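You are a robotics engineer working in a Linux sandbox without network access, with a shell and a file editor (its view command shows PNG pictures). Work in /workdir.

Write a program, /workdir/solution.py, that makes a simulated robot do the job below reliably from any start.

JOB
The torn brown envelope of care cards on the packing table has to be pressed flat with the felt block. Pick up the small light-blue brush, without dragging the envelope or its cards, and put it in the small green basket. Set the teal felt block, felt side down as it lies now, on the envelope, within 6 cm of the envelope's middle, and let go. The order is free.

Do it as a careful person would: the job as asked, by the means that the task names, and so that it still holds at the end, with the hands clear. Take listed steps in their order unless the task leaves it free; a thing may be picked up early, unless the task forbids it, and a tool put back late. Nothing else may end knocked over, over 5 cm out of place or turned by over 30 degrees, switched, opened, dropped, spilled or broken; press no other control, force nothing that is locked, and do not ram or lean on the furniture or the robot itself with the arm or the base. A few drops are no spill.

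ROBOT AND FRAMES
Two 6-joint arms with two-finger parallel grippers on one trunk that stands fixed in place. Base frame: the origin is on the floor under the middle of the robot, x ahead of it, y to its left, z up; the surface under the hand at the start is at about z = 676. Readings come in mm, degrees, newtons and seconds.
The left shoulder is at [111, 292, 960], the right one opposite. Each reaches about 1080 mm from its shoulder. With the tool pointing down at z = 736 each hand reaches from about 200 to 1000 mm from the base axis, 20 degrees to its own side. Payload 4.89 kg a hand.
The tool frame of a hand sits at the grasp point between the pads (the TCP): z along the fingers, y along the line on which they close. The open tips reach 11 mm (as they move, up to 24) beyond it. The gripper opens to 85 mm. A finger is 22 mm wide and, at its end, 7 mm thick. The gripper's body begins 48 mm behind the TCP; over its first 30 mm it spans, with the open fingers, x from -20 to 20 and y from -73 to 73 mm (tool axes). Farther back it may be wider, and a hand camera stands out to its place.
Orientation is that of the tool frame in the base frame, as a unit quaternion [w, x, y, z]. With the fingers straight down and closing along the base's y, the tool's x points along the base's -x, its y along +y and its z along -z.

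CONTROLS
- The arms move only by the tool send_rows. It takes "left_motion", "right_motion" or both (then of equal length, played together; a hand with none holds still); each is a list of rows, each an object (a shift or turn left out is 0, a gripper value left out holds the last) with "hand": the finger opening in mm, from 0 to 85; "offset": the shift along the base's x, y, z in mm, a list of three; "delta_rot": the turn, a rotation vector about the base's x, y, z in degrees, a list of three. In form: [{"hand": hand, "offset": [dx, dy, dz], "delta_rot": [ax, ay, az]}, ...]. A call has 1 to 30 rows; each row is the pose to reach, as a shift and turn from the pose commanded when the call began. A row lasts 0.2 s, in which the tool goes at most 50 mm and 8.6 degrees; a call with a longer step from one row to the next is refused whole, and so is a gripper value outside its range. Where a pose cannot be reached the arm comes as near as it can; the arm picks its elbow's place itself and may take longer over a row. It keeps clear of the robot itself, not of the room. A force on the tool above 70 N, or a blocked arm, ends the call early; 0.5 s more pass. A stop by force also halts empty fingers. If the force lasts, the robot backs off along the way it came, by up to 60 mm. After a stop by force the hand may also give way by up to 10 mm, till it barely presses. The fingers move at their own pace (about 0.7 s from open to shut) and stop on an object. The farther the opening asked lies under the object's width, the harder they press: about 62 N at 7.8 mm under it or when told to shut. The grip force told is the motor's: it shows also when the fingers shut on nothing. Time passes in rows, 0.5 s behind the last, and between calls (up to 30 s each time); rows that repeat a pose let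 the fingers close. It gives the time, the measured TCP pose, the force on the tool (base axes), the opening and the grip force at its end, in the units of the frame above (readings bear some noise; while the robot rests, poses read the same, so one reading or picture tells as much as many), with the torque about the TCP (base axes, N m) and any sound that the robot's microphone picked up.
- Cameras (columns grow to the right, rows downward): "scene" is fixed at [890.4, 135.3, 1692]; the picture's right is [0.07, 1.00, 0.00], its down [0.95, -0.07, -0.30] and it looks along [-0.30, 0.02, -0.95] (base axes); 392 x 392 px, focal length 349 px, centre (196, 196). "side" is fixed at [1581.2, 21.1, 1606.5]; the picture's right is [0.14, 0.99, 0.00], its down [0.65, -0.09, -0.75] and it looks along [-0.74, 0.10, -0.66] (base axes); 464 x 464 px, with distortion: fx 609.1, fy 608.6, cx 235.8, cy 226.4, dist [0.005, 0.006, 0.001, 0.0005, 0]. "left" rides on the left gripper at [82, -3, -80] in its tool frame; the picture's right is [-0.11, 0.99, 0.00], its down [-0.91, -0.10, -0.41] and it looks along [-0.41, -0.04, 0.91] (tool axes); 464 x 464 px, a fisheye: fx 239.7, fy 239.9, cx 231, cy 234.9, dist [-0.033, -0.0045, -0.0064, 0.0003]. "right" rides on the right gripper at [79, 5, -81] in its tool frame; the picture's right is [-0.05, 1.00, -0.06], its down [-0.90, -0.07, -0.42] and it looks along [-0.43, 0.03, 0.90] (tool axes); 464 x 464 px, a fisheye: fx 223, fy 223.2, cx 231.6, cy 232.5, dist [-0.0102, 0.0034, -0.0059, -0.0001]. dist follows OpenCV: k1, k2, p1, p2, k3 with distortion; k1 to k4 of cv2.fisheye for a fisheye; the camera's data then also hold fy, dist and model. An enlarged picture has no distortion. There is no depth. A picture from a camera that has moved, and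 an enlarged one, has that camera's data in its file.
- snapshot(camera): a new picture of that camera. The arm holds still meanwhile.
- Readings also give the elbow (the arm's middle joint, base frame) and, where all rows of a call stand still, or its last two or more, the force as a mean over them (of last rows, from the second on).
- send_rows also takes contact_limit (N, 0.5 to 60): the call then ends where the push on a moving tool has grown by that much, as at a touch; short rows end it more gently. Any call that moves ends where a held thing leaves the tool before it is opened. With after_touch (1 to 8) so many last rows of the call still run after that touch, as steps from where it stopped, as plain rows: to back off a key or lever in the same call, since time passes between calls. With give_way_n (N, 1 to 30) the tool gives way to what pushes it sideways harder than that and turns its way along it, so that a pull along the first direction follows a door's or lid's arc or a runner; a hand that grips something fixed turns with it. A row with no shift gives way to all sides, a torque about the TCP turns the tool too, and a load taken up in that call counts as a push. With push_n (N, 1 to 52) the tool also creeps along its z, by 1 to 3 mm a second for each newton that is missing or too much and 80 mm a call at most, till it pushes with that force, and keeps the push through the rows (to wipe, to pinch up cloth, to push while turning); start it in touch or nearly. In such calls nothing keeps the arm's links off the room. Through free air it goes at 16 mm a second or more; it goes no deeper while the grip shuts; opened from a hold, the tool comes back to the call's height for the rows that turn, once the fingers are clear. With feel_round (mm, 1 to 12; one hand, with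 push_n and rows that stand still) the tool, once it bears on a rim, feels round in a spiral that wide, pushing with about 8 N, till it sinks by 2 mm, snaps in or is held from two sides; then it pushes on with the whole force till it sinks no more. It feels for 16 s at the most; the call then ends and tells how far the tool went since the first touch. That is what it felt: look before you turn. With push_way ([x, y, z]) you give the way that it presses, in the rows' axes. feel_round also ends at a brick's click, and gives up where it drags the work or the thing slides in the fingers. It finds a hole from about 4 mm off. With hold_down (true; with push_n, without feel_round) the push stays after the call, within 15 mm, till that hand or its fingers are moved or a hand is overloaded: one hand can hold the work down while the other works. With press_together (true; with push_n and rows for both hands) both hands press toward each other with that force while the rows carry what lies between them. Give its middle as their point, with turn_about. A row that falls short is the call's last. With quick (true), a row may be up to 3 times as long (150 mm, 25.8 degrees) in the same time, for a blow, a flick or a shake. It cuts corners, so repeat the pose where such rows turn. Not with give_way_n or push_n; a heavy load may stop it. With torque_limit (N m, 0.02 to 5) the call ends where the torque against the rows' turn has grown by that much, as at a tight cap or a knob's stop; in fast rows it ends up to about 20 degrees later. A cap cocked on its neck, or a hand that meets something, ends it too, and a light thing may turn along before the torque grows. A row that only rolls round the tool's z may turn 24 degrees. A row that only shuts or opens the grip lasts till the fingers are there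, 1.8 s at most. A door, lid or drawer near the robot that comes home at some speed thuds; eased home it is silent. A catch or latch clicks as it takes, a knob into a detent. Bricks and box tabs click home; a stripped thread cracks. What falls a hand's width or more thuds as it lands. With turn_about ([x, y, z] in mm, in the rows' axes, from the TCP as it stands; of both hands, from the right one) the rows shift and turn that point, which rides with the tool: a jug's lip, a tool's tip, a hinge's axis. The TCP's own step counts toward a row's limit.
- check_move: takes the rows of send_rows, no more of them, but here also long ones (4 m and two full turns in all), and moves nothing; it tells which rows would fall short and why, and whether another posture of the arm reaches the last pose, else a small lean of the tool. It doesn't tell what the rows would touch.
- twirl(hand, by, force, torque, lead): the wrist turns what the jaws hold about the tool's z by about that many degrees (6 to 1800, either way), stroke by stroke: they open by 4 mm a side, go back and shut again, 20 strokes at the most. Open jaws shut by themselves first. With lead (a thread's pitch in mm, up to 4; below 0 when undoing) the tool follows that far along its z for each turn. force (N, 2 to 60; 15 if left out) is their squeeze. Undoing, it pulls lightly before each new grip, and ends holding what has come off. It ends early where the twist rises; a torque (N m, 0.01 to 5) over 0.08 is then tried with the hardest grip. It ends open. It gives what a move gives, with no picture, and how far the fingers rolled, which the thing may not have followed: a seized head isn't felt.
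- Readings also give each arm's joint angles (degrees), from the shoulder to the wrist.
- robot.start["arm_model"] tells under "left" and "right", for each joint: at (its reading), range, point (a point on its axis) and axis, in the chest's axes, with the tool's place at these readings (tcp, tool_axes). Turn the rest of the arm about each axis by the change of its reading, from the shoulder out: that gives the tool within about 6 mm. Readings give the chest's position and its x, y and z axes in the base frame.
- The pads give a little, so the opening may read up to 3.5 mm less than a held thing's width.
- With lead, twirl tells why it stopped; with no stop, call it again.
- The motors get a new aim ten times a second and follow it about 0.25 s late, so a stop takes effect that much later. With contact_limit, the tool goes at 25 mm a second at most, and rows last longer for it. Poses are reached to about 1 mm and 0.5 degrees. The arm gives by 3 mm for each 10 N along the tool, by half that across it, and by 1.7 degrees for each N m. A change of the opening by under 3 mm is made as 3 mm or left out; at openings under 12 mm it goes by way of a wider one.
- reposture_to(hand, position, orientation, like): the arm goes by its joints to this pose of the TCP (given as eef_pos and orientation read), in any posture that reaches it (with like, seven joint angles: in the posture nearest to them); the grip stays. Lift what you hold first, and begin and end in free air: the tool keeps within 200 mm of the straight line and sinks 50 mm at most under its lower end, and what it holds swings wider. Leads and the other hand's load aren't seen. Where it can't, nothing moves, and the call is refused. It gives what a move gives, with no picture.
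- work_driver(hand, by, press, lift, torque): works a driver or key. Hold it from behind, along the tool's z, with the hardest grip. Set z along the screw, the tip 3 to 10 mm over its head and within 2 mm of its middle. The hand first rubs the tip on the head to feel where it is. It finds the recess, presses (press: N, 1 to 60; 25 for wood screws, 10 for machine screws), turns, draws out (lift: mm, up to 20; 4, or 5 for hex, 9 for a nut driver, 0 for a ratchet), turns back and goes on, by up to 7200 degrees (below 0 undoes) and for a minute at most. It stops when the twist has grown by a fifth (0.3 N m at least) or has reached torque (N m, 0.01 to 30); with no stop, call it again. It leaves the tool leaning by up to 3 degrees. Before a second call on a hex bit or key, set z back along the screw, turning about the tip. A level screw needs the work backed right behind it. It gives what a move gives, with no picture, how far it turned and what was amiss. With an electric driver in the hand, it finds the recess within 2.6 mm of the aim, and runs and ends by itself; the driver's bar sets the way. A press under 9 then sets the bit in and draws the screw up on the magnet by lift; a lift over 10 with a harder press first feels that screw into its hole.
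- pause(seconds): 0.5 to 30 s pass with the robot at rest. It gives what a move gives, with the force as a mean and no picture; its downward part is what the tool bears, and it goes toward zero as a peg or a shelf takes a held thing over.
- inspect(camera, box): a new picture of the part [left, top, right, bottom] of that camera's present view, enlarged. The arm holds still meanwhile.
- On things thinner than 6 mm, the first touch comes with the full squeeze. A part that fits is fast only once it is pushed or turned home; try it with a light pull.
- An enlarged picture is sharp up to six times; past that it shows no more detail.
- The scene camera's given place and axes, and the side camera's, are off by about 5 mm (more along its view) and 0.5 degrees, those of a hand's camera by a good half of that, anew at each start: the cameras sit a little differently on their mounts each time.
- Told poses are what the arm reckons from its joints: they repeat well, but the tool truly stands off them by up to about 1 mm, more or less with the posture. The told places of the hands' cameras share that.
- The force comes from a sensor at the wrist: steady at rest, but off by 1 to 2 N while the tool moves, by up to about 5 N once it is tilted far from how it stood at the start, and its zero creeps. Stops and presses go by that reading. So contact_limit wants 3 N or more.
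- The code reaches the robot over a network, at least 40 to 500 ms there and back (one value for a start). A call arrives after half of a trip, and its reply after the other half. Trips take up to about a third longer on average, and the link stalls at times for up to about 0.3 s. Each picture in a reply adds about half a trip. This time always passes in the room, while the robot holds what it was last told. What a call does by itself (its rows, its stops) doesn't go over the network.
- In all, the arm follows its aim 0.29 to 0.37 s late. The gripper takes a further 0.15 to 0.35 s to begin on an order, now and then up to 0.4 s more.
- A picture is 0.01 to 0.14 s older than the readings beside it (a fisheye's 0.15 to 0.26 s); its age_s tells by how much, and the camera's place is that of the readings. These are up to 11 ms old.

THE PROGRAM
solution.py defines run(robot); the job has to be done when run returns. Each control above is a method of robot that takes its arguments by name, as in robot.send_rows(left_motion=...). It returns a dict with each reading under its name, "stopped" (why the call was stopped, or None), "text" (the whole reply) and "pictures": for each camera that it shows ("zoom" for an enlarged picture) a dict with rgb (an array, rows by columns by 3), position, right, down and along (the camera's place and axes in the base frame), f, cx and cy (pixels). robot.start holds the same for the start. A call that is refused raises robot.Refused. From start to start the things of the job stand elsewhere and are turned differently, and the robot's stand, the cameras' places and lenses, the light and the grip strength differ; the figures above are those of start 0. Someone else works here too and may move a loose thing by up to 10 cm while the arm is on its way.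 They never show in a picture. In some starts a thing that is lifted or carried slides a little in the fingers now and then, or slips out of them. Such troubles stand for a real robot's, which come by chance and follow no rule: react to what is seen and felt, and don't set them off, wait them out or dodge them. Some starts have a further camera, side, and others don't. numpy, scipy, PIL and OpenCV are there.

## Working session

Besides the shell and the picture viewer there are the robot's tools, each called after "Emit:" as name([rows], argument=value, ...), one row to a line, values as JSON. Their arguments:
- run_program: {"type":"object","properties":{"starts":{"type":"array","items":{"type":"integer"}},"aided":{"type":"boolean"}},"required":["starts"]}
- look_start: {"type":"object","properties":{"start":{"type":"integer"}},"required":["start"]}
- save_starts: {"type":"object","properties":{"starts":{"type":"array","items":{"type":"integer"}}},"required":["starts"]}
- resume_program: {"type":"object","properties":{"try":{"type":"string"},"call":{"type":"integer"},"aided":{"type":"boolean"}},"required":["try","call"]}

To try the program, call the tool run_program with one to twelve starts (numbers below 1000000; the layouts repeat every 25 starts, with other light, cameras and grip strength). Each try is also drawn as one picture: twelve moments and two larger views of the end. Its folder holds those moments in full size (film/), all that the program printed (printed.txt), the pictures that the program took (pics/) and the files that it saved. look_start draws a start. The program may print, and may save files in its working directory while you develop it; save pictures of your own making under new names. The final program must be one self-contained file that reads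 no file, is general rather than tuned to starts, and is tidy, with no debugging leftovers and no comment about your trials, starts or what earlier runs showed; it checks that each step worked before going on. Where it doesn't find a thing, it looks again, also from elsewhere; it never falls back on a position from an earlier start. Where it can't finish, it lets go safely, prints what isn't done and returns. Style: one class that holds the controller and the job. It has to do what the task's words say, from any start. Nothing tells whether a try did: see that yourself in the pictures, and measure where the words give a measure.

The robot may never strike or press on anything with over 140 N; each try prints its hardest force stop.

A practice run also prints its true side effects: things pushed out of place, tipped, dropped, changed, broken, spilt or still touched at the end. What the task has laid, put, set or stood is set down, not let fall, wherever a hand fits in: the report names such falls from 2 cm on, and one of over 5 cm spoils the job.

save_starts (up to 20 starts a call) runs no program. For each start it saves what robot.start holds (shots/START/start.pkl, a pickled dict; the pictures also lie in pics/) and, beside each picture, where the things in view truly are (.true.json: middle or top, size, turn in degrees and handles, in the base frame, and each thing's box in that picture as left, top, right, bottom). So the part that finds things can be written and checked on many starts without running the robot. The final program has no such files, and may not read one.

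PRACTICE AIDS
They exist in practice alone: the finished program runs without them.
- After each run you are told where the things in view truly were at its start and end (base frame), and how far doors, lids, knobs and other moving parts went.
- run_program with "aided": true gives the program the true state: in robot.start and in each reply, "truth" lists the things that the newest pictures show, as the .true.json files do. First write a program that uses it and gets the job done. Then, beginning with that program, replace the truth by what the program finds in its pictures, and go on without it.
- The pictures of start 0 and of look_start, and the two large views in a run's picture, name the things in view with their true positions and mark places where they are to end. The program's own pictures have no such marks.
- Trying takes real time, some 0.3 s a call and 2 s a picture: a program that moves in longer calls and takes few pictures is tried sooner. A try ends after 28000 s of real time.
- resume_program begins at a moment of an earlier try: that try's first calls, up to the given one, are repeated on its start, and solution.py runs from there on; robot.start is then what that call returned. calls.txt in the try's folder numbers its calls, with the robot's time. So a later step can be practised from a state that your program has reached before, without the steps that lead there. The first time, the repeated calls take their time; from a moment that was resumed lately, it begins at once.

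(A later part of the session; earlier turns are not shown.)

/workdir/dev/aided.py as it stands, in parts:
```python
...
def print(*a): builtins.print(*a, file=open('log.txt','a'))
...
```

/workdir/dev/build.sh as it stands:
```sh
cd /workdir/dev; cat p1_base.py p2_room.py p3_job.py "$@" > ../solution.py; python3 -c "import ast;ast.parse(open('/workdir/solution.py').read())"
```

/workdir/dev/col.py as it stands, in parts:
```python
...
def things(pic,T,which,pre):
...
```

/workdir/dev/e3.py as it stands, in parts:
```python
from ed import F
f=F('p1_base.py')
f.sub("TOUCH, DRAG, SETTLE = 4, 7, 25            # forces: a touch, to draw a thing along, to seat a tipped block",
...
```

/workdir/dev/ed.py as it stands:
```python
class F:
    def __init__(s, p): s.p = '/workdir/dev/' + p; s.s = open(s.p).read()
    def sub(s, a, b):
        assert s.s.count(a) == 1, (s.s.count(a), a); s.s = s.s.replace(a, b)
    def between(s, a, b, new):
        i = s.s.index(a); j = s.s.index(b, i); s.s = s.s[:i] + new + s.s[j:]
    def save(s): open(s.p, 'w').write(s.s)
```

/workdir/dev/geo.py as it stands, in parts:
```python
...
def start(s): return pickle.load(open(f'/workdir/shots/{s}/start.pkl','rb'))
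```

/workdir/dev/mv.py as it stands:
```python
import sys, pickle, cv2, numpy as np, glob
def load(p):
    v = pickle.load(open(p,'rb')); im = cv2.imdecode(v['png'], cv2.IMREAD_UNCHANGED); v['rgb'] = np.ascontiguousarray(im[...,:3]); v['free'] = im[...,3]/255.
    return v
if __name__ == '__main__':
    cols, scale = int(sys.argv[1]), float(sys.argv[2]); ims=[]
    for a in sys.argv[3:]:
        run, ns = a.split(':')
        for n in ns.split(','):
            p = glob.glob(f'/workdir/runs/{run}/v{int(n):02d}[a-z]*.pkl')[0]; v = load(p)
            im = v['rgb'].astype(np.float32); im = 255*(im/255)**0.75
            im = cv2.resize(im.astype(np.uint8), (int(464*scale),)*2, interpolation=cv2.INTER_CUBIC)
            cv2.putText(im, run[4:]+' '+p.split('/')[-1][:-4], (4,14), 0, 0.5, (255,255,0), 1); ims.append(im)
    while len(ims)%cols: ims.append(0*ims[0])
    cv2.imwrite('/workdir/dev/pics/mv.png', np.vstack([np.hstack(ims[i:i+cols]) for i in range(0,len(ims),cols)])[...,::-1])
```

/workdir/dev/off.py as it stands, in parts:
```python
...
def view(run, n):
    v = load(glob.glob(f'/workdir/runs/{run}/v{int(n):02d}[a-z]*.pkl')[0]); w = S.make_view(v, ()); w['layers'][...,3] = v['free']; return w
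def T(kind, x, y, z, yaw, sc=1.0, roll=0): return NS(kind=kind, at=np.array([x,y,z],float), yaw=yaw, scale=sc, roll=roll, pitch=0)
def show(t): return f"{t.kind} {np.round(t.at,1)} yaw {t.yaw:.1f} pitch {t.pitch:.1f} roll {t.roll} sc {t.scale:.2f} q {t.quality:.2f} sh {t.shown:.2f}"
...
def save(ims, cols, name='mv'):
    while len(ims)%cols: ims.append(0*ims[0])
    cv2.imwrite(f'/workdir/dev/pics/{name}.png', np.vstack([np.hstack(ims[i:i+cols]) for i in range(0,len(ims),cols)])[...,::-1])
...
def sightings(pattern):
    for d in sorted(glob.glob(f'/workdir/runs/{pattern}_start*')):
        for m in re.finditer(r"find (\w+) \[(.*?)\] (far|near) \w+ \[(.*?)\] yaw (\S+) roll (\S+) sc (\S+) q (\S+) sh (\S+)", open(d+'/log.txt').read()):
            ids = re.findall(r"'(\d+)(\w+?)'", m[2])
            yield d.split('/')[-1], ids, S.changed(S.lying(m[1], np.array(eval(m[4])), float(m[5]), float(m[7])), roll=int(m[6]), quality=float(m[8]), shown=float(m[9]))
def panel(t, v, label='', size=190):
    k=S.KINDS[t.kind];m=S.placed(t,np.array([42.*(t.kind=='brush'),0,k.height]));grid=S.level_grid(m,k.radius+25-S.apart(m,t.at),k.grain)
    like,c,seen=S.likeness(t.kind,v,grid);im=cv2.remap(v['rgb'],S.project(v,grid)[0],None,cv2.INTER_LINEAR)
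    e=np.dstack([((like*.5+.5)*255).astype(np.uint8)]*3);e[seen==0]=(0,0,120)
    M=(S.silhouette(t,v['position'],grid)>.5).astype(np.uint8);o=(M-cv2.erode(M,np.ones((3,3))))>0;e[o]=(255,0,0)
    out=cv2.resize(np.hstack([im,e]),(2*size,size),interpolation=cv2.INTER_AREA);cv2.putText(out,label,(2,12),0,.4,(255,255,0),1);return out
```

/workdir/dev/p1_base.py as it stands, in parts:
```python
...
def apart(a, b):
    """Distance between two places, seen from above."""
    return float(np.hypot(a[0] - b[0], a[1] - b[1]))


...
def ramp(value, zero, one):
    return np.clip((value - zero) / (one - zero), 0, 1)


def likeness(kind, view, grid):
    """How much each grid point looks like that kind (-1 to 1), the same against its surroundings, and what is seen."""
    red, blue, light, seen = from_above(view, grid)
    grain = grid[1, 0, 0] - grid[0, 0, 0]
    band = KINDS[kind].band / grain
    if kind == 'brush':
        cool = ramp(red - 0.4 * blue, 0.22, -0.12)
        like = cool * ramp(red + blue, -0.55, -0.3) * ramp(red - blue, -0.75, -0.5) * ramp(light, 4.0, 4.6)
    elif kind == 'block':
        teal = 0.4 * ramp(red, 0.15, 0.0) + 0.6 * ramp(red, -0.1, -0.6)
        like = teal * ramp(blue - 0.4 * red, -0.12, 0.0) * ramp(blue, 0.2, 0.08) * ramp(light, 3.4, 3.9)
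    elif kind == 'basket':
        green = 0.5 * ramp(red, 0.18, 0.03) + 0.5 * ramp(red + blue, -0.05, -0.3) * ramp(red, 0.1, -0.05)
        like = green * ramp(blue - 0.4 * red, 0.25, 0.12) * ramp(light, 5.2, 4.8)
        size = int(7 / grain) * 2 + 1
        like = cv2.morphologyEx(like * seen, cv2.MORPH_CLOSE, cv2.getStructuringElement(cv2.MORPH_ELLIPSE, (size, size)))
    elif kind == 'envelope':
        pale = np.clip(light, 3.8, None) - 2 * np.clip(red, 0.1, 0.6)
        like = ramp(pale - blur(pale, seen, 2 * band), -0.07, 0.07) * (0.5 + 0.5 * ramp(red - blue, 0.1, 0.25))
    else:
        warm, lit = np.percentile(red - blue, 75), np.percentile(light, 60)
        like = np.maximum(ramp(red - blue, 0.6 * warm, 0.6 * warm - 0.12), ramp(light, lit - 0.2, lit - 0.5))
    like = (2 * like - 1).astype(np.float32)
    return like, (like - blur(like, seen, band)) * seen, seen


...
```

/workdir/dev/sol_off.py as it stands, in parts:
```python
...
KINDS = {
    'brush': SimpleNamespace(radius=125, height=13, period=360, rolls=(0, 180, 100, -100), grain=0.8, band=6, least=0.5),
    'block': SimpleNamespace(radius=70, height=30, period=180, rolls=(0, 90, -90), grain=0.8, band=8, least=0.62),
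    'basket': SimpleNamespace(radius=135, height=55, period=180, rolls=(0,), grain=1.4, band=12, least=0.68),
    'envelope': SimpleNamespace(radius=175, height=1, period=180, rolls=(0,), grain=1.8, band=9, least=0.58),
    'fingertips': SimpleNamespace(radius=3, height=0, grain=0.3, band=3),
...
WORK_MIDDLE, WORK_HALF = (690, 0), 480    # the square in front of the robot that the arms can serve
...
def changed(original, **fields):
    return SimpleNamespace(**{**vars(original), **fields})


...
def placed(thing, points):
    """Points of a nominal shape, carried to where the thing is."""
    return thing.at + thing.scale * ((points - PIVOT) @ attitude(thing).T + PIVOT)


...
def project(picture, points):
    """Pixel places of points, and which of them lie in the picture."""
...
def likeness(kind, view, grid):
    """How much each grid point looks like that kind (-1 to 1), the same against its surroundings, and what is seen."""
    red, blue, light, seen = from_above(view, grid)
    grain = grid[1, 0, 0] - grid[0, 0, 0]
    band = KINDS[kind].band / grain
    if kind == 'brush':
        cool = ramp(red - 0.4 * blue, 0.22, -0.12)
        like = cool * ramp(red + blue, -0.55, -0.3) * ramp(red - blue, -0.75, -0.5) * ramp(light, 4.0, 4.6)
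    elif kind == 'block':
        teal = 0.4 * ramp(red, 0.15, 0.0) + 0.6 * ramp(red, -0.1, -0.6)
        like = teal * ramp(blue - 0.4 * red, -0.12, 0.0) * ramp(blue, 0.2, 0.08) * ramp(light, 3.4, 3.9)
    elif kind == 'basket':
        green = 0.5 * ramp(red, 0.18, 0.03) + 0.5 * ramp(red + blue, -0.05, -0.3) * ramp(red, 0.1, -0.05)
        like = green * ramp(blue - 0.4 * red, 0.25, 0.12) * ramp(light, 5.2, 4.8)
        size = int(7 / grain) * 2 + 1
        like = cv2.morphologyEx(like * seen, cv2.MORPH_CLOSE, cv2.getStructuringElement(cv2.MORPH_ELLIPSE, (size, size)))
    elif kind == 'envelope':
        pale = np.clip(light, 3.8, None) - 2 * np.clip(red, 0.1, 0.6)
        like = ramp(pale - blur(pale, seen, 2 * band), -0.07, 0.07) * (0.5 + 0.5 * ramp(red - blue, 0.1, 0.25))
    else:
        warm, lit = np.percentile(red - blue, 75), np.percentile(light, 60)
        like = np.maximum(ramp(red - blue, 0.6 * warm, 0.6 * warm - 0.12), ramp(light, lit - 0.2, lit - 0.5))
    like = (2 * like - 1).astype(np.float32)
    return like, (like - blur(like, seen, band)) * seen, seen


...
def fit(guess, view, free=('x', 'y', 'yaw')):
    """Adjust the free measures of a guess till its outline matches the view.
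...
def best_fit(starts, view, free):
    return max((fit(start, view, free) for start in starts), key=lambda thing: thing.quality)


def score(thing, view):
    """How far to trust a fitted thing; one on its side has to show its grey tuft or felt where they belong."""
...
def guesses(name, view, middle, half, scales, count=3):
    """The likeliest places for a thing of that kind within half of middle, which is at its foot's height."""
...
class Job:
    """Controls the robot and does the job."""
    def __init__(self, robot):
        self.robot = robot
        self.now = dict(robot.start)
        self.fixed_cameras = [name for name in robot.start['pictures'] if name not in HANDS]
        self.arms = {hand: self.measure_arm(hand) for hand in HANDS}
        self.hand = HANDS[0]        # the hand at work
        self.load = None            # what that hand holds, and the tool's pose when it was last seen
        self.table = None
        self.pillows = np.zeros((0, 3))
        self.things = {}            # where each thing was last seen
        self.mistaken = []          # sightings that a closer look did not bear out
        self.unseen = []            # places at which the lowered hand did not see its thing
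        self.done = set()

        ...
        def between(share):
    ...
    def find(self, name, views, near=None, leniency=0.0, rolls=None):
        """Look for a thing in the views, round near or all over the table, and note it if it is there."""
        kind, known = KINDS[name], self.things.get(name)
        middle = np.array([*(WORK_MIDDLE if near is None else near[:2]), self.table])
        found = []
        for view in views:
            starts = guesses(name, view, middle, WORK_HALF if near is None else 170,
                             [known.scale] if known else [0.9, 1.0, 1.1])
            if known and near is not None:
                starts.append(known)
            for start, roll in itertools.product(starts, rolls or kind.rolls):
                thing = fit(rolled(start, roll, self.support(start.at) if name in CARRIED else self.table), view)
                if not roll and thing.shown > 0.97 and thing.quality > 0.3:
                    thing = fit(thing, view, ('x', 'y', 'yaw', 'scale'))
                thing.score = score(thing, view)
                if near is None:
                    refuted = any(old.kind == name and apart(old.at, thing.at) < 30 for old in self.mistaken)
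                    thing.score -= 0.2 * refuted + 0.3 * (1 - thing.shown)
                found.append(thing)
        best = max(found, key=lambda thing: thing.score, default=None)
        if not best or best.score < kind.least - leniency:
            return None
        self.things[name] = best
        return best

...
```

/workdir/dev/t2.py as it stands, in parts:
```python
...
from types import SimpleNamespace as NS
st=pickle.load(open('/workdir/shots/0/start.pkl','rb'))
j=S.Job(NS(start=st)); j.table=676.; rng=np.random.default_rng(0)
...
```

Emit:
run_program(starts=[231,238,203,205,215,227])

```text
start 231: the program ran to its end; ended at 267 s after 116 calls; force stops 0; side effects: none; picture: runs/015_start231/film.png
truly, at the start (base frame, mm): small blue brush middle [921.0, 74.0, 772.0], turned 23.0 degrees; small green basket top [544.0, -131.0, 758.0], turned 93.0 degrees; teal felt block middle [584.0, 200.0, 772.0], turned 111.0 degrees; torn brown envelope middle [864.0, 125.0, 755.0]; small green basket middle [544.0, -131.0, 782.0], turned 93.0 degrees; bare quilted pillow middle [659.0, 533.0, 804.0]
truly, at the end (base frame, mm): small blue brush middle [571.0, -128.0, 774.0], turned -55.0 degrees; small green basket top [543.0, -133.0, 758.0], turned 94.0 degrees; teal felt block middle [867.0, 128.0, 776.0], turned 51.0 degrees; torn brown envelope middle [864.0, 125.0, 754.0]; small green basket middle [543.0, -133.0, 782.0], turned 94.0 degrees; bare quilted pillow middle [659.0, 533.0, 804.0]
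truly, parts that move: tape roller turns from 0 (shut) to 360 (open) degrees: 0 at the start, 0 to 0 on the way, 0 at the end; tape drum turns from 0 (shut) to 360 (open) degrees: 0 at the start, 0 to 0 on the way, 0 at the end
Done: the brush in the basket.
Done: the felt block on the envelope.

start 238: the program ran to its end; ended at 309 s after 138 calls; force stops 0; side effects: none; picture: runs/015_start238/film.png
truly, at the start (base frame, mm): small blue brush middle [926.0, -96.0, 779.0], turned 13.0 degrees; small green basket top [518.0, -237.0, 765.0], turned 83.0 degrees; teal felt block middle [386.0, 204.0, 779.0], turned -172.0 degrees; torn brown envelope middle [879.0, -35.0, 762.0]; small green basket middle [518.0, -237.0, 790.0], turned 83.0 degrees; bare quilted pillow middle [743.0, 405.0, 812.0]
truly, at the end (base frame, mm): small blue brush middle [522.0, -248.0, 784.0], turned -67.0 degrees; small green basket top [518.0, -237.0, 765.0], turned 83.0 degrees; teal felt block middle [888.0, -38.0, 782.0], turned 71.0 degrees; torn brown envelope middle [879.0, -35.0, 762.0]; small green basket middle [518.0, -237.0, 790.0], turned 83.0 degrees; bare quilted pillow middle [743.0, 405.0, 812.0]
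truly, parts that move: tape roller turns from 0 (shut) to 360 (open) degrees: 0 at the start, 0 to 0 on the way, 0 at the end; tape drum turns from 0 (shut) to 360 (open) degrees: 0 at the start, 0 to 0 on the way, 0 at the end
Done: the brush in the basket.
Done: the felt block on the envelope.

start 203: the program ran to its end; ended at 325 s after 135 calls; force stops 0; side effects: none; picture: runs/015_start203/film.png
truly, at the start (base frame, mm): small blue brush middle [1049.0, 39.0, 695.0], turned 17.0 degrees; small green basket top [694.0, -112.0, 684.0], turned 87.0 degrees; teal felt block middle [594.0, 102.0, 696.0], turned 93.0 degrees; torn brown envelope middle [1003.0, 90.0, 681.0]; bare quilted pillow middle [854.0, 474.0, 725.0]; small green basket middle [694.0, -112.0, 706.0], turned 87.0 degrees
truly, at the end (base frame, mm): small blue brush middle [699.0, -119.0, 694.0], turned -98.0 degrees; small green basket top [699.0, -115.0, 684.0], turned 85.0 degrees; teal felt block middle [1009.0, 95.0, 699.0], turned 10.0 degrees; torn brown envelope middle [1003.0, 90.0, 681.0]; lint roller middle [473.0, -562.0, 704.0], turned 70.0 degrees
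truly, parts that move: tape roller turns from 0 (shut) to 360 (open) degrees: -0 at the start, -0 to -0 on the way, -0 at the end; tape drum turns from 0 (shut) to 360 (open) degrees: -0 at the start, -0 to -0 on the way, -0 at the end
Done: the brush in the basket.
Done: the felt block on the envelope.

start 205: the program ran to its end; ended at 249 s after 107 calls; force stops 0; side effects: none; picture: runs/015_start205/film.png
truly, at the start (base frame, mm): small blue brush middle [968.0, -70.0, 719.0], turned 19.0 degrees; small green basket top [602.0, -237.0, 705.0], turned 89.0 degrees; teal felt block middle [755.0, 73.0, 719.0], turned -44.0 degrees; torn brown envelope middle [919.0, -18.0, 702.0]; small green basket middle [602.0, -237.0, 729.0], turned 89.0 degrees; bare quilted pillow middle [754.0, 378.0, 748.0]
truly, at the end (base frame, mm): small blue brush middle [598.0, -227.0, 723.0], turned 105.0 degrees; small green basket top [601.0, -237.0, 705.0], turned 89.0 degrees; teal felt block middle [924.0, -22.0, 722.0], turned -1.0 degrees; torn brown envelope middle [919.0, -18.0, 702.0]; small green basket middle [601.0, -237.0, 729.0], turned 89.0 degrees; bare quilted pillow middle [754.0, 378.0, 748.0]
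truly, parts that move: tape roller turns from 0 (shut) to 360 (open) degrees: 0 at the start, 0 to 0 on the way, 0 at the end; tape drum turns from 0 (shut) to 360 (open) degrees: 0 at the start, 0 to 0 on the way, 0 at the end
Done: the brush in the basket.
Done: the felt block on the envelope.

start 215: the program ran to its end; ended at 361 s after 152 calls; force stops 0; side effects: none; picture: runs/015_start215/film.png
truly, at the start (base frame, mm): small blue brush middle [1031.0, -50.0, 776.0], turned 17.0 degrees; small green basket top [631.0, -221.0, 763.0], turned 88.0 degrees; teal felt block middle [536.0, 120.0, 777.0], turned 174.0 degrees; torn brown envelope middle [980.0, 7.0, 759.0]; small green basket middle [631.0, -221.0, 788.0], turned 88.0 degrees; bare quilted pillow middle [810.0, 440.0, 810.0]
truly, at the end (base frame, mm): small blue brush middle [629.0, -221.0, 780.0], turned 103.0 degrees; small green basket top [629.0, -225.0, 763.0], turned 87.0 degrees; teal felt block middle [987.0, 3.0, 781.0], turned -135.0 degrees; torn brown envelope middle [980.0, 7.0, 759.0]; small green basket middle [629.0, -225.0, 788.0], turned 87.0 degrees
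truly, parts that move: tape roller turns from 0 (shut) to 360 (open) degrees: 0 at the start, 0 to 0 on the way, 0 at the end; tape drum turns from 0 (shut) to 360 (open) degrees: 0 at the start, 0 to 0 on the way, 0 at the end
Done: the brush in the basket.
Done: the felt block on the envelope.

start 227: the program ran to its end; ended at 269 s after 115 calls; force stops 0; side effects: none; picture: runs/015_start227/film.png
truly, at the start (base frame, mm): small blue brush middle [954.0, 106.0, 714.0], turned 23.0 degrees; small green basket top [603.0, -85.0, 701.0], turned 93.0 degrees; teal felt block middle [450.0, 72.0, 713.0], turned 0.0 degrees; torn brown envelope middle [902.0, 154.0, 698.0]; small green basket middle [603.0, -85.0, 724.0], turned 93.0 degrees; bare quilted pillow middle [710.0, 533.0, 744.0]
truly, at the end (base frame, mm): small blue brush middle [600.0, -84.0, 718.0], turned 123.0 degrees; small green basket top [604.0, -90.0, 701.0], turned 91.0 degrees; teal felt block middle [910.0, 161.0, 715.0], turned 34.0 degrees; torn brown envelope middle [901.0, 154.0, 697.0]; lint roller middle [467.0, -481.0, 722.0], turned 72.0 degrees
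truly, parts that move: tape roller turns from 0 (shut) to 360 (open) degrees: -0 at the start, -0 to -0 on the way, 0 at the end; tape drum turns from 0 (shut) to 360 (open) degrees: -0 at the start, -0 to -0 on the way, 0 at the end
Done: the brush in the basket.
Done: the felt block on the envelope.
```

```bash
cd /workdir/dev; ls ../runs | tail -3; python3 sm.py 015
```

```text
015_start227
015_start231
015_start238
203  cal0.59 [l c62 z17 L35 T135] *dropbeside SEARCHbrush LOOK_OVER TAKEFAIL [l c6 z17 L0 T90] *dropbeside br-100 br-100 br-100 [l c6 z6 L0 T-180] low-1.8 br-100 br-100 [l c32 z6 L25 T0] *dropbeside br-100 br-100 NUDGE SEARCHblock TAKEFAIL br-100 NUDGE SEARCHblock TAKEFAIL br-100 NUDGE SEARCHblock TAKEFAIL br-100 [l c73 z6 L45 T180] low0.3 br-100 qb 0.62
205  cal0.64 [r c29 z20 L10 T-150] *dropbeside [r c6 z20 L0 T-90] *dropbeside [r c44 z20 L30 T-90] low0.1 [r c20 z6 L15 T180] *dropbeside NUDGE SEARCHblock TAKEFAIL [r c17 z6 L15 T180] low3.7 qb 0.54
215  cal0.65 [r c52 z19 L30 T-165] *dropbeside [r c4 z19 L0 T-90] *dropbeside br-100 SEARCHbrush LOOK_OVER LOOK_OVER LOOK_OVER LOOK_OVER LOOK_OVER LOOK_OVER LOOK_OVER TAKEFAIL [r c48 z20 L35 T-90] low0.4 SEARCHbrush LOOK_OVER [r c41 z6 L35 T-180] *dropbeside NUDGE SEARCHblock TAKEFAIL [r c39 z6 L35 T-180] low5.4 qb 0.48
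227  cal0.79 [l c19 z20 L10 T90] *dropbeside [l c19 z20 L5 T90] *dropbeside [l c34 z19 L10 T90] low-0.1 SEARCHbrush LOOK_OVER [l c1 z6 L0 T-180] *dropbeside NUDGE SEARCHblock TAKEFAIL [l c1 z6 L0 T0] low1.0 qb 0.61
231  cal0.79 [l c14 z20 L5 T90] *dropbeside br-100 br-100 br-100 [l c3 z7 L0 T180] *dropbeside [l c6 z20 L0 T-90] SLIP br-100 SLIP SEARCHblock TAKEFAIL [l c0 z6 L0 T-180] *dropbeside br-100 NUDGE SEARCHblock TAKEFAIL [l c13 z6 L10 T180] low6.4 br-100 qb 0.37
238  cal0.74 [r c12 z21 L0 T-90] *dropbeside SEARCHbrush TAKEFAIL [r c8 z20 L0 T-90] *dropbeside [r c8 z21 L0 T-90] low0.6 [r c13 z6 L10 T0] *dropbeside NUDGE SEARCHblock LOOK_OVER TAKEFAIL NUDGE SEARCHblock TAKEFAIL [r c11 z6 L10 T-180] low0.6 LOOK_OVER SEARCHbrush LOOK_OVER qb 0.51
```

```bash
cd /workdir/dev; awk '/SAB drop/{n++} n>=2' ../runs/015_start215/log.txt | cut -c1-190 | grep -v '^<\|^    ' | sed -n 2,34p; echo; tail -16 ../runs/015_start238/log.txt | cut -c1-170; ls ../runs/015_start238/film | tail -4
```

```text
  find basket ['14right'] near None
  find brush ['14right'] near brush [643.1, -117.1, 757.9] yaw 170 roll -100 sc 0.99 q 0.59 sh 1.00
> take brush
  grasp left cost 124 room 6 lean 35 twist -90 open 0 camz 118 0.4s NUDGE
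  grasp right cost 127 room 6 lean 40 twist -90 open 0 camz 113 0.5s NUDGE
  find basket ['15right'] near basket [631.2, -223.3, 757.9] yaw 88 roll 0 sc 1.08 q 0.92 sh 0.98
  find brush ['15right'] near None
> search brush [643.0, -117.0, 758.0]
  find brush ['16scene', '17side'] far None
> look_over [643.0, -117.0, 758.0]
  find brush ['18right'] far None
  find brush ['19scene', '20side', '21left', '22right'] far None
  find brush ['23scene', '24scene', '25scene', '26scene', '27scene', '28scene', '29side', '30side', '31side', '32side', '33side', '34side'] far None
> look_over [500.0, 0.0, 758.0]
  find brush ['35right'] far None
> look_over [500.0, 300.0, 758.0]
  find brush ['36right'] far None
> look_over [500.0, -300.0, 758.0]
  find brush ['37right'] far None
> look_over [860.0, 0.0, 758.0]
  find brush ['38right'] far None
> look_over [860.0, 300.0, 758.0]
  find brush ['39left'] far None
> look_over [860.0, -300.0, 758.0]
  find brush ['40right'] far None
  find brush ['16scene', '17side', '18right', '19scene', '20side', '21left', '22right', '23scene', '24scene', '25scene', '26scene', '27scene', '28scene', '29side', '30side', '31side', '32sid
> take brush
  grasp left cost 53 room 20 lean 20 twist 105 open 60 camz 52 0.8s 
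  grasp right cost 50 room 20 lean 35 twist -90 open 60 camz 112 0.8s 
  find basket ['41right'] near basket [631.7, -223.4, 757.9] yaw 87 roll 0 sc 1.08 q 0.93 sh 1.00
  find brush ['41right'] near brush [644.9, -113.9, 757.9] yaw 167 roll 0 sc 1.04 q 0.51 sh 0.94
  grasp right cost 48 room 20 lean 35 twist -90 open 60 camz 112 0.8s 
  find brush ['42right'] near brush [645.8, -112.9, 757.9] yaw 168 roll 0 sc 1.04 q 0.48 sh 0.79

  find brush ['39scene'] near None
> look_over [518.0, -237.0, 760.0]
    295.8 right 14 [598.3, -233.9, 983.5] w 85.1 0.0
< look_over 
  find basket ['41right'] near basket [518.2, -237.1, 760.0] yaw 84 roll 0 sc 1.04 q 0.96 sh 1.00
  find brush ['41right'] near None
> search brush [518.0, -237.0, 760.0]
  find brush ['42scene', '43side'] far None
> look_over [518.0, -237.0, 760.0]
    301.0 right 4 [598.3, -233.9, 983.7] w 85.1 0.1
< look_over 
  find brush ['44right'] far None
  find brush ['45scene', '46side', '47left', '48right'] far brush [505.0, -213.3, 764.7] yaw -62 roll 0 sc 1.25 q 0.51 sh 1.00
< search None
< review None
    308.8 right 10 [479.4, -331.0, 1160.6] w 85.1 0.1
08_189s.png
09_229s.png
10_270s.png
11_309s.png
```

View /workdir/runs/015_start238/film.png

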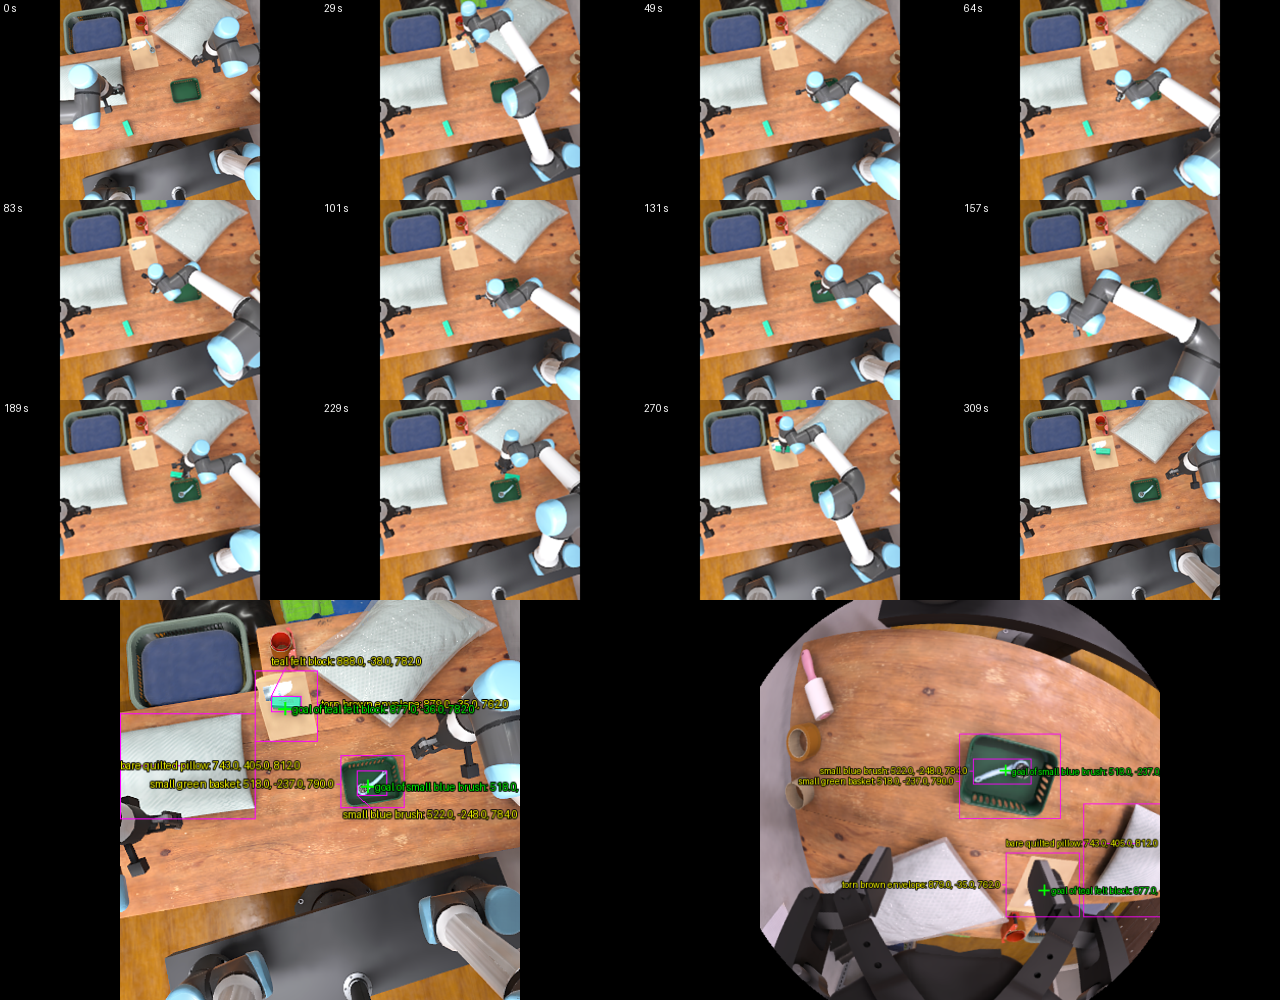

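```bash
cd /workdir/dev; cat > t1.py <<'E'
from off import *
ims=[]
for n in (39,41,42,43,48):
    t=T('brush',503,-210,764.7,-64,1.05)
    v=view('015_start238',n)
    f=S.best_fit([S.changed(t,at=t.at+[x,y,0]) for x in (-6,6) for y in (-8,4)],v,('x','y','yaw')); print(n,show(f),'score %.2f'%S.score(f,v)); ims.append(panel(f,v,str(n),230))
    px=S.project(v,S.placed(f,np.array([[50,-5,9],[50,25,0],[50,-35,0]])))[0]; print(cv2.remap(v['layers'],px[None],None,1)[0,:,:3].round(2).tolist())
t=T('brush',645,-114,757.9,168,1.04)
for n in (15,16,18,35):
    v=view('015_start215',n); f=S.fit(t,v); print(n,show(f)); ims.append(panel(f,v,str(n),230))
save(ims,3,'a')
E
python3 t1.py | sed 's/\(\.[0-9][0-9]\)[0-9]*/\1/g'
```

```text
39 brush [ 507.2 -215.7  764.7] yaw -67.9 pitch 0.0 roll 0 sc 1.05 q 0.79 sh 1.00 score 0.79
[[-0.18, 0.07, 5.40], [-0.64, -0.38, 4.40], [-0.61, -0.31, 4.48]]
41 brush [ 505.1 -207.   764.7] yaw -66.3 pitch 0.0 roll 0 sc 1.05 q 0.37 sh 1.00 score 0.37
[[-0.05, 0.07, 5.44], [-0.36, -0.14, 4.53], [-0.31, -0.11, 4.67]]
42 brush [ 507.2 -215.7  764.7] yaw -68.0 pitch 0.0 roll 0 sc 1.05 q 0.80 sh 0.98 score 0.79
[[-0.18, 0.07, 5.40], [-0.70, -0.37, 4.38], [-0.62, -0.33, 4.48]]
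43 brush [ 506.1 -210.1  764.7] yaw -66.9 pitch 0.0 roll 0 sc 1.05 q 0.75 sh 1.00 score 0.75
[[-0.21, 0.07, 5.36], [-0.62, -0.28, 4.44], [-0.74, -0.34, 4.48]]
48 brush [ 505.2 -206.7  764.7] yaw -66.2 pitch 0.0 roll 0 sc 1.05 q 0.34 sh 1.00 score 0.34
[[-0.05, 0.05, 5.5], [-0.34, -0.14, 4.59], [-0.30, -0.11, 4.73]]
15 brush [ 644.2 -114.1  757.9] yaw 167.3 pitch 0.0 roll 0 sc 1.04 q 0.37 sh 0.71
16 brush [ 645.  -114.   757.9] yaw 168.0 pitch 0.0 roll 0 sc 1.04 q 1.00 sh 0.00
18 brush [ 646.8 -113.9  757.9] yaw 166.8 pitch 0.0 roll 0 sc 1.04 q 0.54 sh 1.00
35 brush [ 645.6 -113.4  757.9] yaw 167.4 pitch 0.0 roll 0 sc 1.04 q 0.69 sh 1.00
```

View /workdir/dev/pics/a.png

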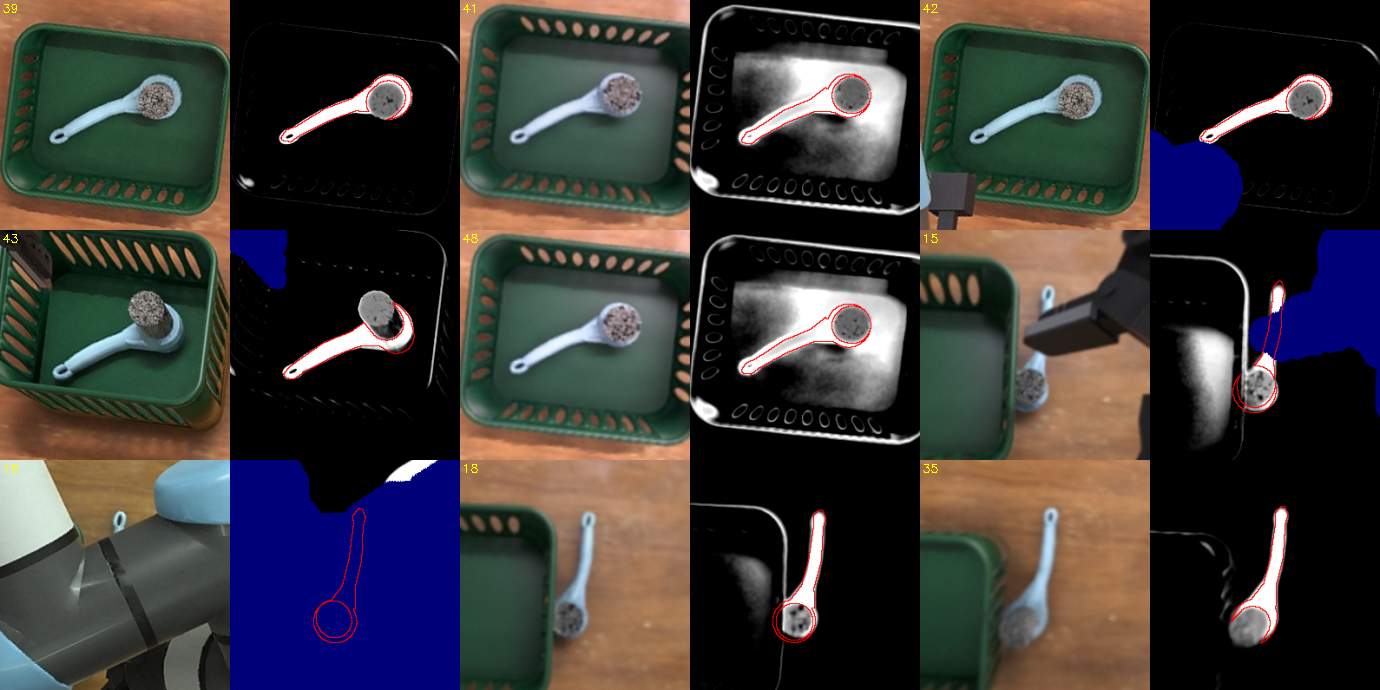

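```bash
cd /workdir/dev; cat > t3.py <<'E'
from off import *
from multiprocessing import Pool
import importlib.util
src=open('p1_base.py').read()
a="ramp(red - blue, -0.75, -0.5) * ramp(light, 4.0, 4.6)\n"
def variant(extra, gate='ramp(light, 4.0, 4.6)'):
    ns={}; exec(src.replace(a,a.replace('ramp(light, 4.0, 4.6)',gate)+extra),ns); return NS(**ns)
G="        like *= ramp(light - cv2.dilate(light * (like * seen > 0.7), np.ones((int(12 / grain) * 2 + 1,) * 2)), %s, %s)\n"
V={'old':variant(''),'g1':variant(G%(-0.8,-0.45)),'g2':variant(G%(-1.0,-0.55)),'g2b':variant(G%(-1.0,-0.55),'ramp(light + 1.5 * np.clip(blue - 0.05, 0, 0.3), 4.0, 4.6)'),'b':variant('','ramp(light + 1.5 * np.clip(blue, -0.3, 0.3), 4.05, 4.65)'),'g1b':variant(G%(-0.9,-0.5),'ramp(light + 1.5 * np.clip(blue, -0.3, 0.3), 4.0, 4.6)')}
jobs=[(r,ids[0],t) for p in ('008','009','010','015') for r,ids,t in sightings(p) if t.kind=='brush' and len(ids)<=2 and t.scale<1.15]
jobs+=[('015_start238',('41','right'),T('brush',505,-207,764.7,-66,1.05)),('013_start203',('13','left'),T('brush',685.7,24.9,679.2,-15,.88)),('011_start238',('20','right'),S.changed(T('brush',524,-192,764.8,-99,1.05,-100),pitch=8))]
def f(j):
    cv2.setNumThreads(1); r,i,t=j; v=view(r,i[0]); t.pitch=8 if t.roll else 0
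    o=[m.fit(t,v) for m in V.values()]; return [(x.quality,S.apart(x.at,o[0].at)) for x in o]
with Pool() as p: R=np.array(p.map(f,jobs))
print(len(R)); ok=R[:,0,0]>0.3
for k,n in enumerate(V): print(n,'q pct',np.percentile(R[ok,k,0],[1,5,25,50]).round(2),'dq',np.percentile(R[ok,k,0]-R[ok,0,0],[0,2,50,98]).round(2),'shift',np.percentile(R[ok,k,1],[50,95,100]).round(1),'hard',R[-3:,k,0].round(2))
E
time python3 t3.py
```

```text
281
old q pct [0.5  0.54 0.66 0.71] dq [0. 0. 0. 0.] shift [0. 0. 0.] hard [0.37 0.21 0.22]
g1 q pct [0.45 0.52 0.64 0.7 ] dq [-0.15 -0.09 -0.    0.07] shift [0.3 1.2 5.3] hard [0.7  0.21 0.61]
g2 q pct [0.49 0.55 0.66 0.71] dq [-0.09 -0.03  0.    0.09] shift [0.2 0.8 1.4] hard [0.61 0.21 0.48]
g2b q pct [0.49 0.55 0.66 0.72] dq [-0.09 -0.03  0.01  0.09] shift [0.2 0.7 1.4] hard [0.61 0.27 0.48]
b q pct [0.51 0.55 0.68 0.73] dq [-0.06 -0.01  0.01  0.09] shift [0.2 0.6 1.3] hard [0.44 0.29 0.28]
g1b q pct [0.48 0.55 0.67 0.72] dq [-0.11 -0.05  0.01  0.1 ] shift [0.3 1.  2.5] hard [0.67 0.31 0.55]
real	0m30.150s
user	0m56.439s
sys	0m2.057s
```

```bash
cd /workdir/dev; python3 - <<'E'
from ed import F
f=F('p1_base.py')
f.between("        cool = ramp(red - 0.4 * blue","    elif kind == 'block':\n        teal",'''        hue = ramp(red - 0.4 * blue, 0.22, -0.12) * ramp(red + blue, -0.55, -0.3) * ramp(red - blue, -0.75, -0.5)
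        like = hue * ramp(light + 1.5 * np.clip(blue, -0.3, 0.3), 4.0, 4.6)
        # The sheen on the basket has the same hue, but is much darker than a brush next to it.
        size = int(12 / grain) * 2 + 1
        like *= ramp(light - cv2.dilate(light * (like * seen > 0.7), np.ones((size, size))), -1.0, -0.55)
''')
f.save()
f=F('p3_job.py')
f.between("        kind, known = KINDS[name], self.things.get(name)","            for start, roll in",'''        kind, known = KINDS[name], self.things.get(name)
        middle = np.array([*(WORK_MIDDLE if near is None else near[:2]), self.table])
        scales = [float(np.median(self.scales[name]))] if known else [0.9, 1.0, 1.1]
        found = []
        for view in views:
            starts = guesses(name, view, middle, WORK_HALF if near is None else 170, scales)
            if known and near is not None:
                starts.append(changed(known, scale=scales[0]))
''')
f.sub('''        self.things[name] = best
        return best''','''        if not known or best.scale != scales[0]:
            self.scales[name].append(best.scale)
        self.things[name] = best
        return best''')
f.sub("        self.mistaken = [] ","        self.scales = defaultdict(list)   # every measurement of each thing's size\n        self.mistaken = [] ")
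f.save()
E
sh build.sh; cp ../solution.py sol_off.py; cat > t4.py <<'E'
from off import *
import sol_off as Z, pickle
from multiprocessing import Pool
st=pickle.load(open('/workdir/shots/0/start.pkl','rb'))
jobs={}
for p in ('00[4-9]','010','011'):
    for r,ids,t in sightings(p):
        if t.kind=='brush' and ids[0][1]=='scene': jobs.setdefault(r.split('start')[1],(r,ids,t))
def f(a):
    cv2.setNumThreads(1); r,ids,t=a; out=[]
    for sub in (ids,ids[:1]):
        j=Z.Job(NS(start=st)); j.table=t.at[2]
        g=j.find('brush',[view(r,i[0]) for i in sub]); out.append((round(g.score,2),round(S.apart(g.at,t.at)),g.roll) if g else None)
    return r[9:],out
with Pool() as p: print(*p.map(f,list(jobs.values())))
E
python3 t4.py
```

```text
Traceback (most recent call last):
  File "/workdir/dev/t4.py", line 7, in <module>
    for r,ids,t in sightings(p):
                   ~~~~~~~~~^^^
  File "/workdir/dev/off.py", line 21, in sightings
    for m in re.finditer(r"find (\w+) \[(.*?)\] (far|near) \w+ \[(.*?)\] yaw (\S+) roll (\S+) sc (\S+) q (\S+) sh (\S+)", open(d+'/log.txt').read()):
                                                                                                                          ~~~~^^^^^^^^^^^^^^
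FileNotFoundError: [Errno 2] No such file or directory: '/workdir/runs/004_start0/log.txt'
```

```bash
cd /workdir/dev; sed -i "s/'00\[4-9\]'/'00[6-9]'/" t4.py; python3 t4.py
```

```text
('0', [(0.62, 0, 0), (0.62, 0, 0)]) ('3', [(0.71, 0, 0), (0.71, 0, 0)]) ('13', [(0.77, 1, 0), (0.77, 1, 0)]) ('14', [(0.74, 0, 0), (0.74, 0, 0)]) ('15', [(0.75, 0, 0), (0.74, 18, 0)]) ('16', [(0.78, 0, 0), (0.78, 0, 0)]) ('5', [(0.66, 0, 0), (0.66, 0, 0)]) ('6', [(0.75, 0, 0), (0.75, 0, 0)]) ('7', [(0.78, 0, 0), (0.78, 4, 0)]) ('8', [(0.74, 2, 0), (0.73, 0, 0)]) ('17', [(0.77, 0, 0), (0.74, 14, 0)]) ('18', [(0.72, 0, 0), (0.72, 0, 0)]) ('19', [(0.71, 0, 0), (0.71, 0, 0)]) ('20', [(0.67, 0, 0), (0.66, 1, 0)]) ('21', [(0.75, 0, 0), (0.73, 9, 0)]) ('100', [(0.75, 0, 0), (0.75, 0, 0)]) ('101', [(0.7, 0, 0), (0.63, 3, 0)]) ('102', [(0.72, 0, 0), (0.69, 11, 0)]) ('103', [(0.74, 0, 0), (0.74, 0, 0)]) ('104', [(0.74, 0, 0), (0.74, 0, 0)]) ('109', [(0.74, 0, 0), (0.74, 0, 0)]) ('110', [(0.79, 0, 0), (0.79, 0, 0)]) ('111', [(0.77, 0, 0), (0.77, 0, 0)]) ('112', [(0.73, 0, 0), (0.73, 0, 0)]) ('122', [(0.71, 0, 0), (0.71, 0, 0)]) ('123', [(0.73, 0, 0), (0.73, 0, 0)]) ('124', [(0.74, 0, 0), (0.74, 0, 0)]) ('200', [(0.75, 0, 0), (0.75, 0, 0)]) ('203', [(0.65, 0, 0), (0.65, 0, 0)]) ('205', [(0.72, 0, 0), (0.72, 0, 0)]) ('208', [(0.74, 0, 0), (0.74, 0, 0)]) ('212', [(0.72, 0, 0), (0.72, 0, 0)]) ('215', [(0.74, 0, 0), (0.74, 0, 0)]) ('217', [(0.72, 0, 0), (0.72, 0, 0)]) ('223', [(0.5, 0, 0), (0.5, 0, 0)]) ('227', [(0.74, 0, 0), (0.65, 6, 0)]) ('231', [(0.58, 0, 0), (0.58, 0, 0)]) ('238', [(0.77, 0, 0), (0.76, 8, 0)])
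```

```bash
cd /workdir/dev; sh build.sh p4_log.py
```

```text
(no output)
```

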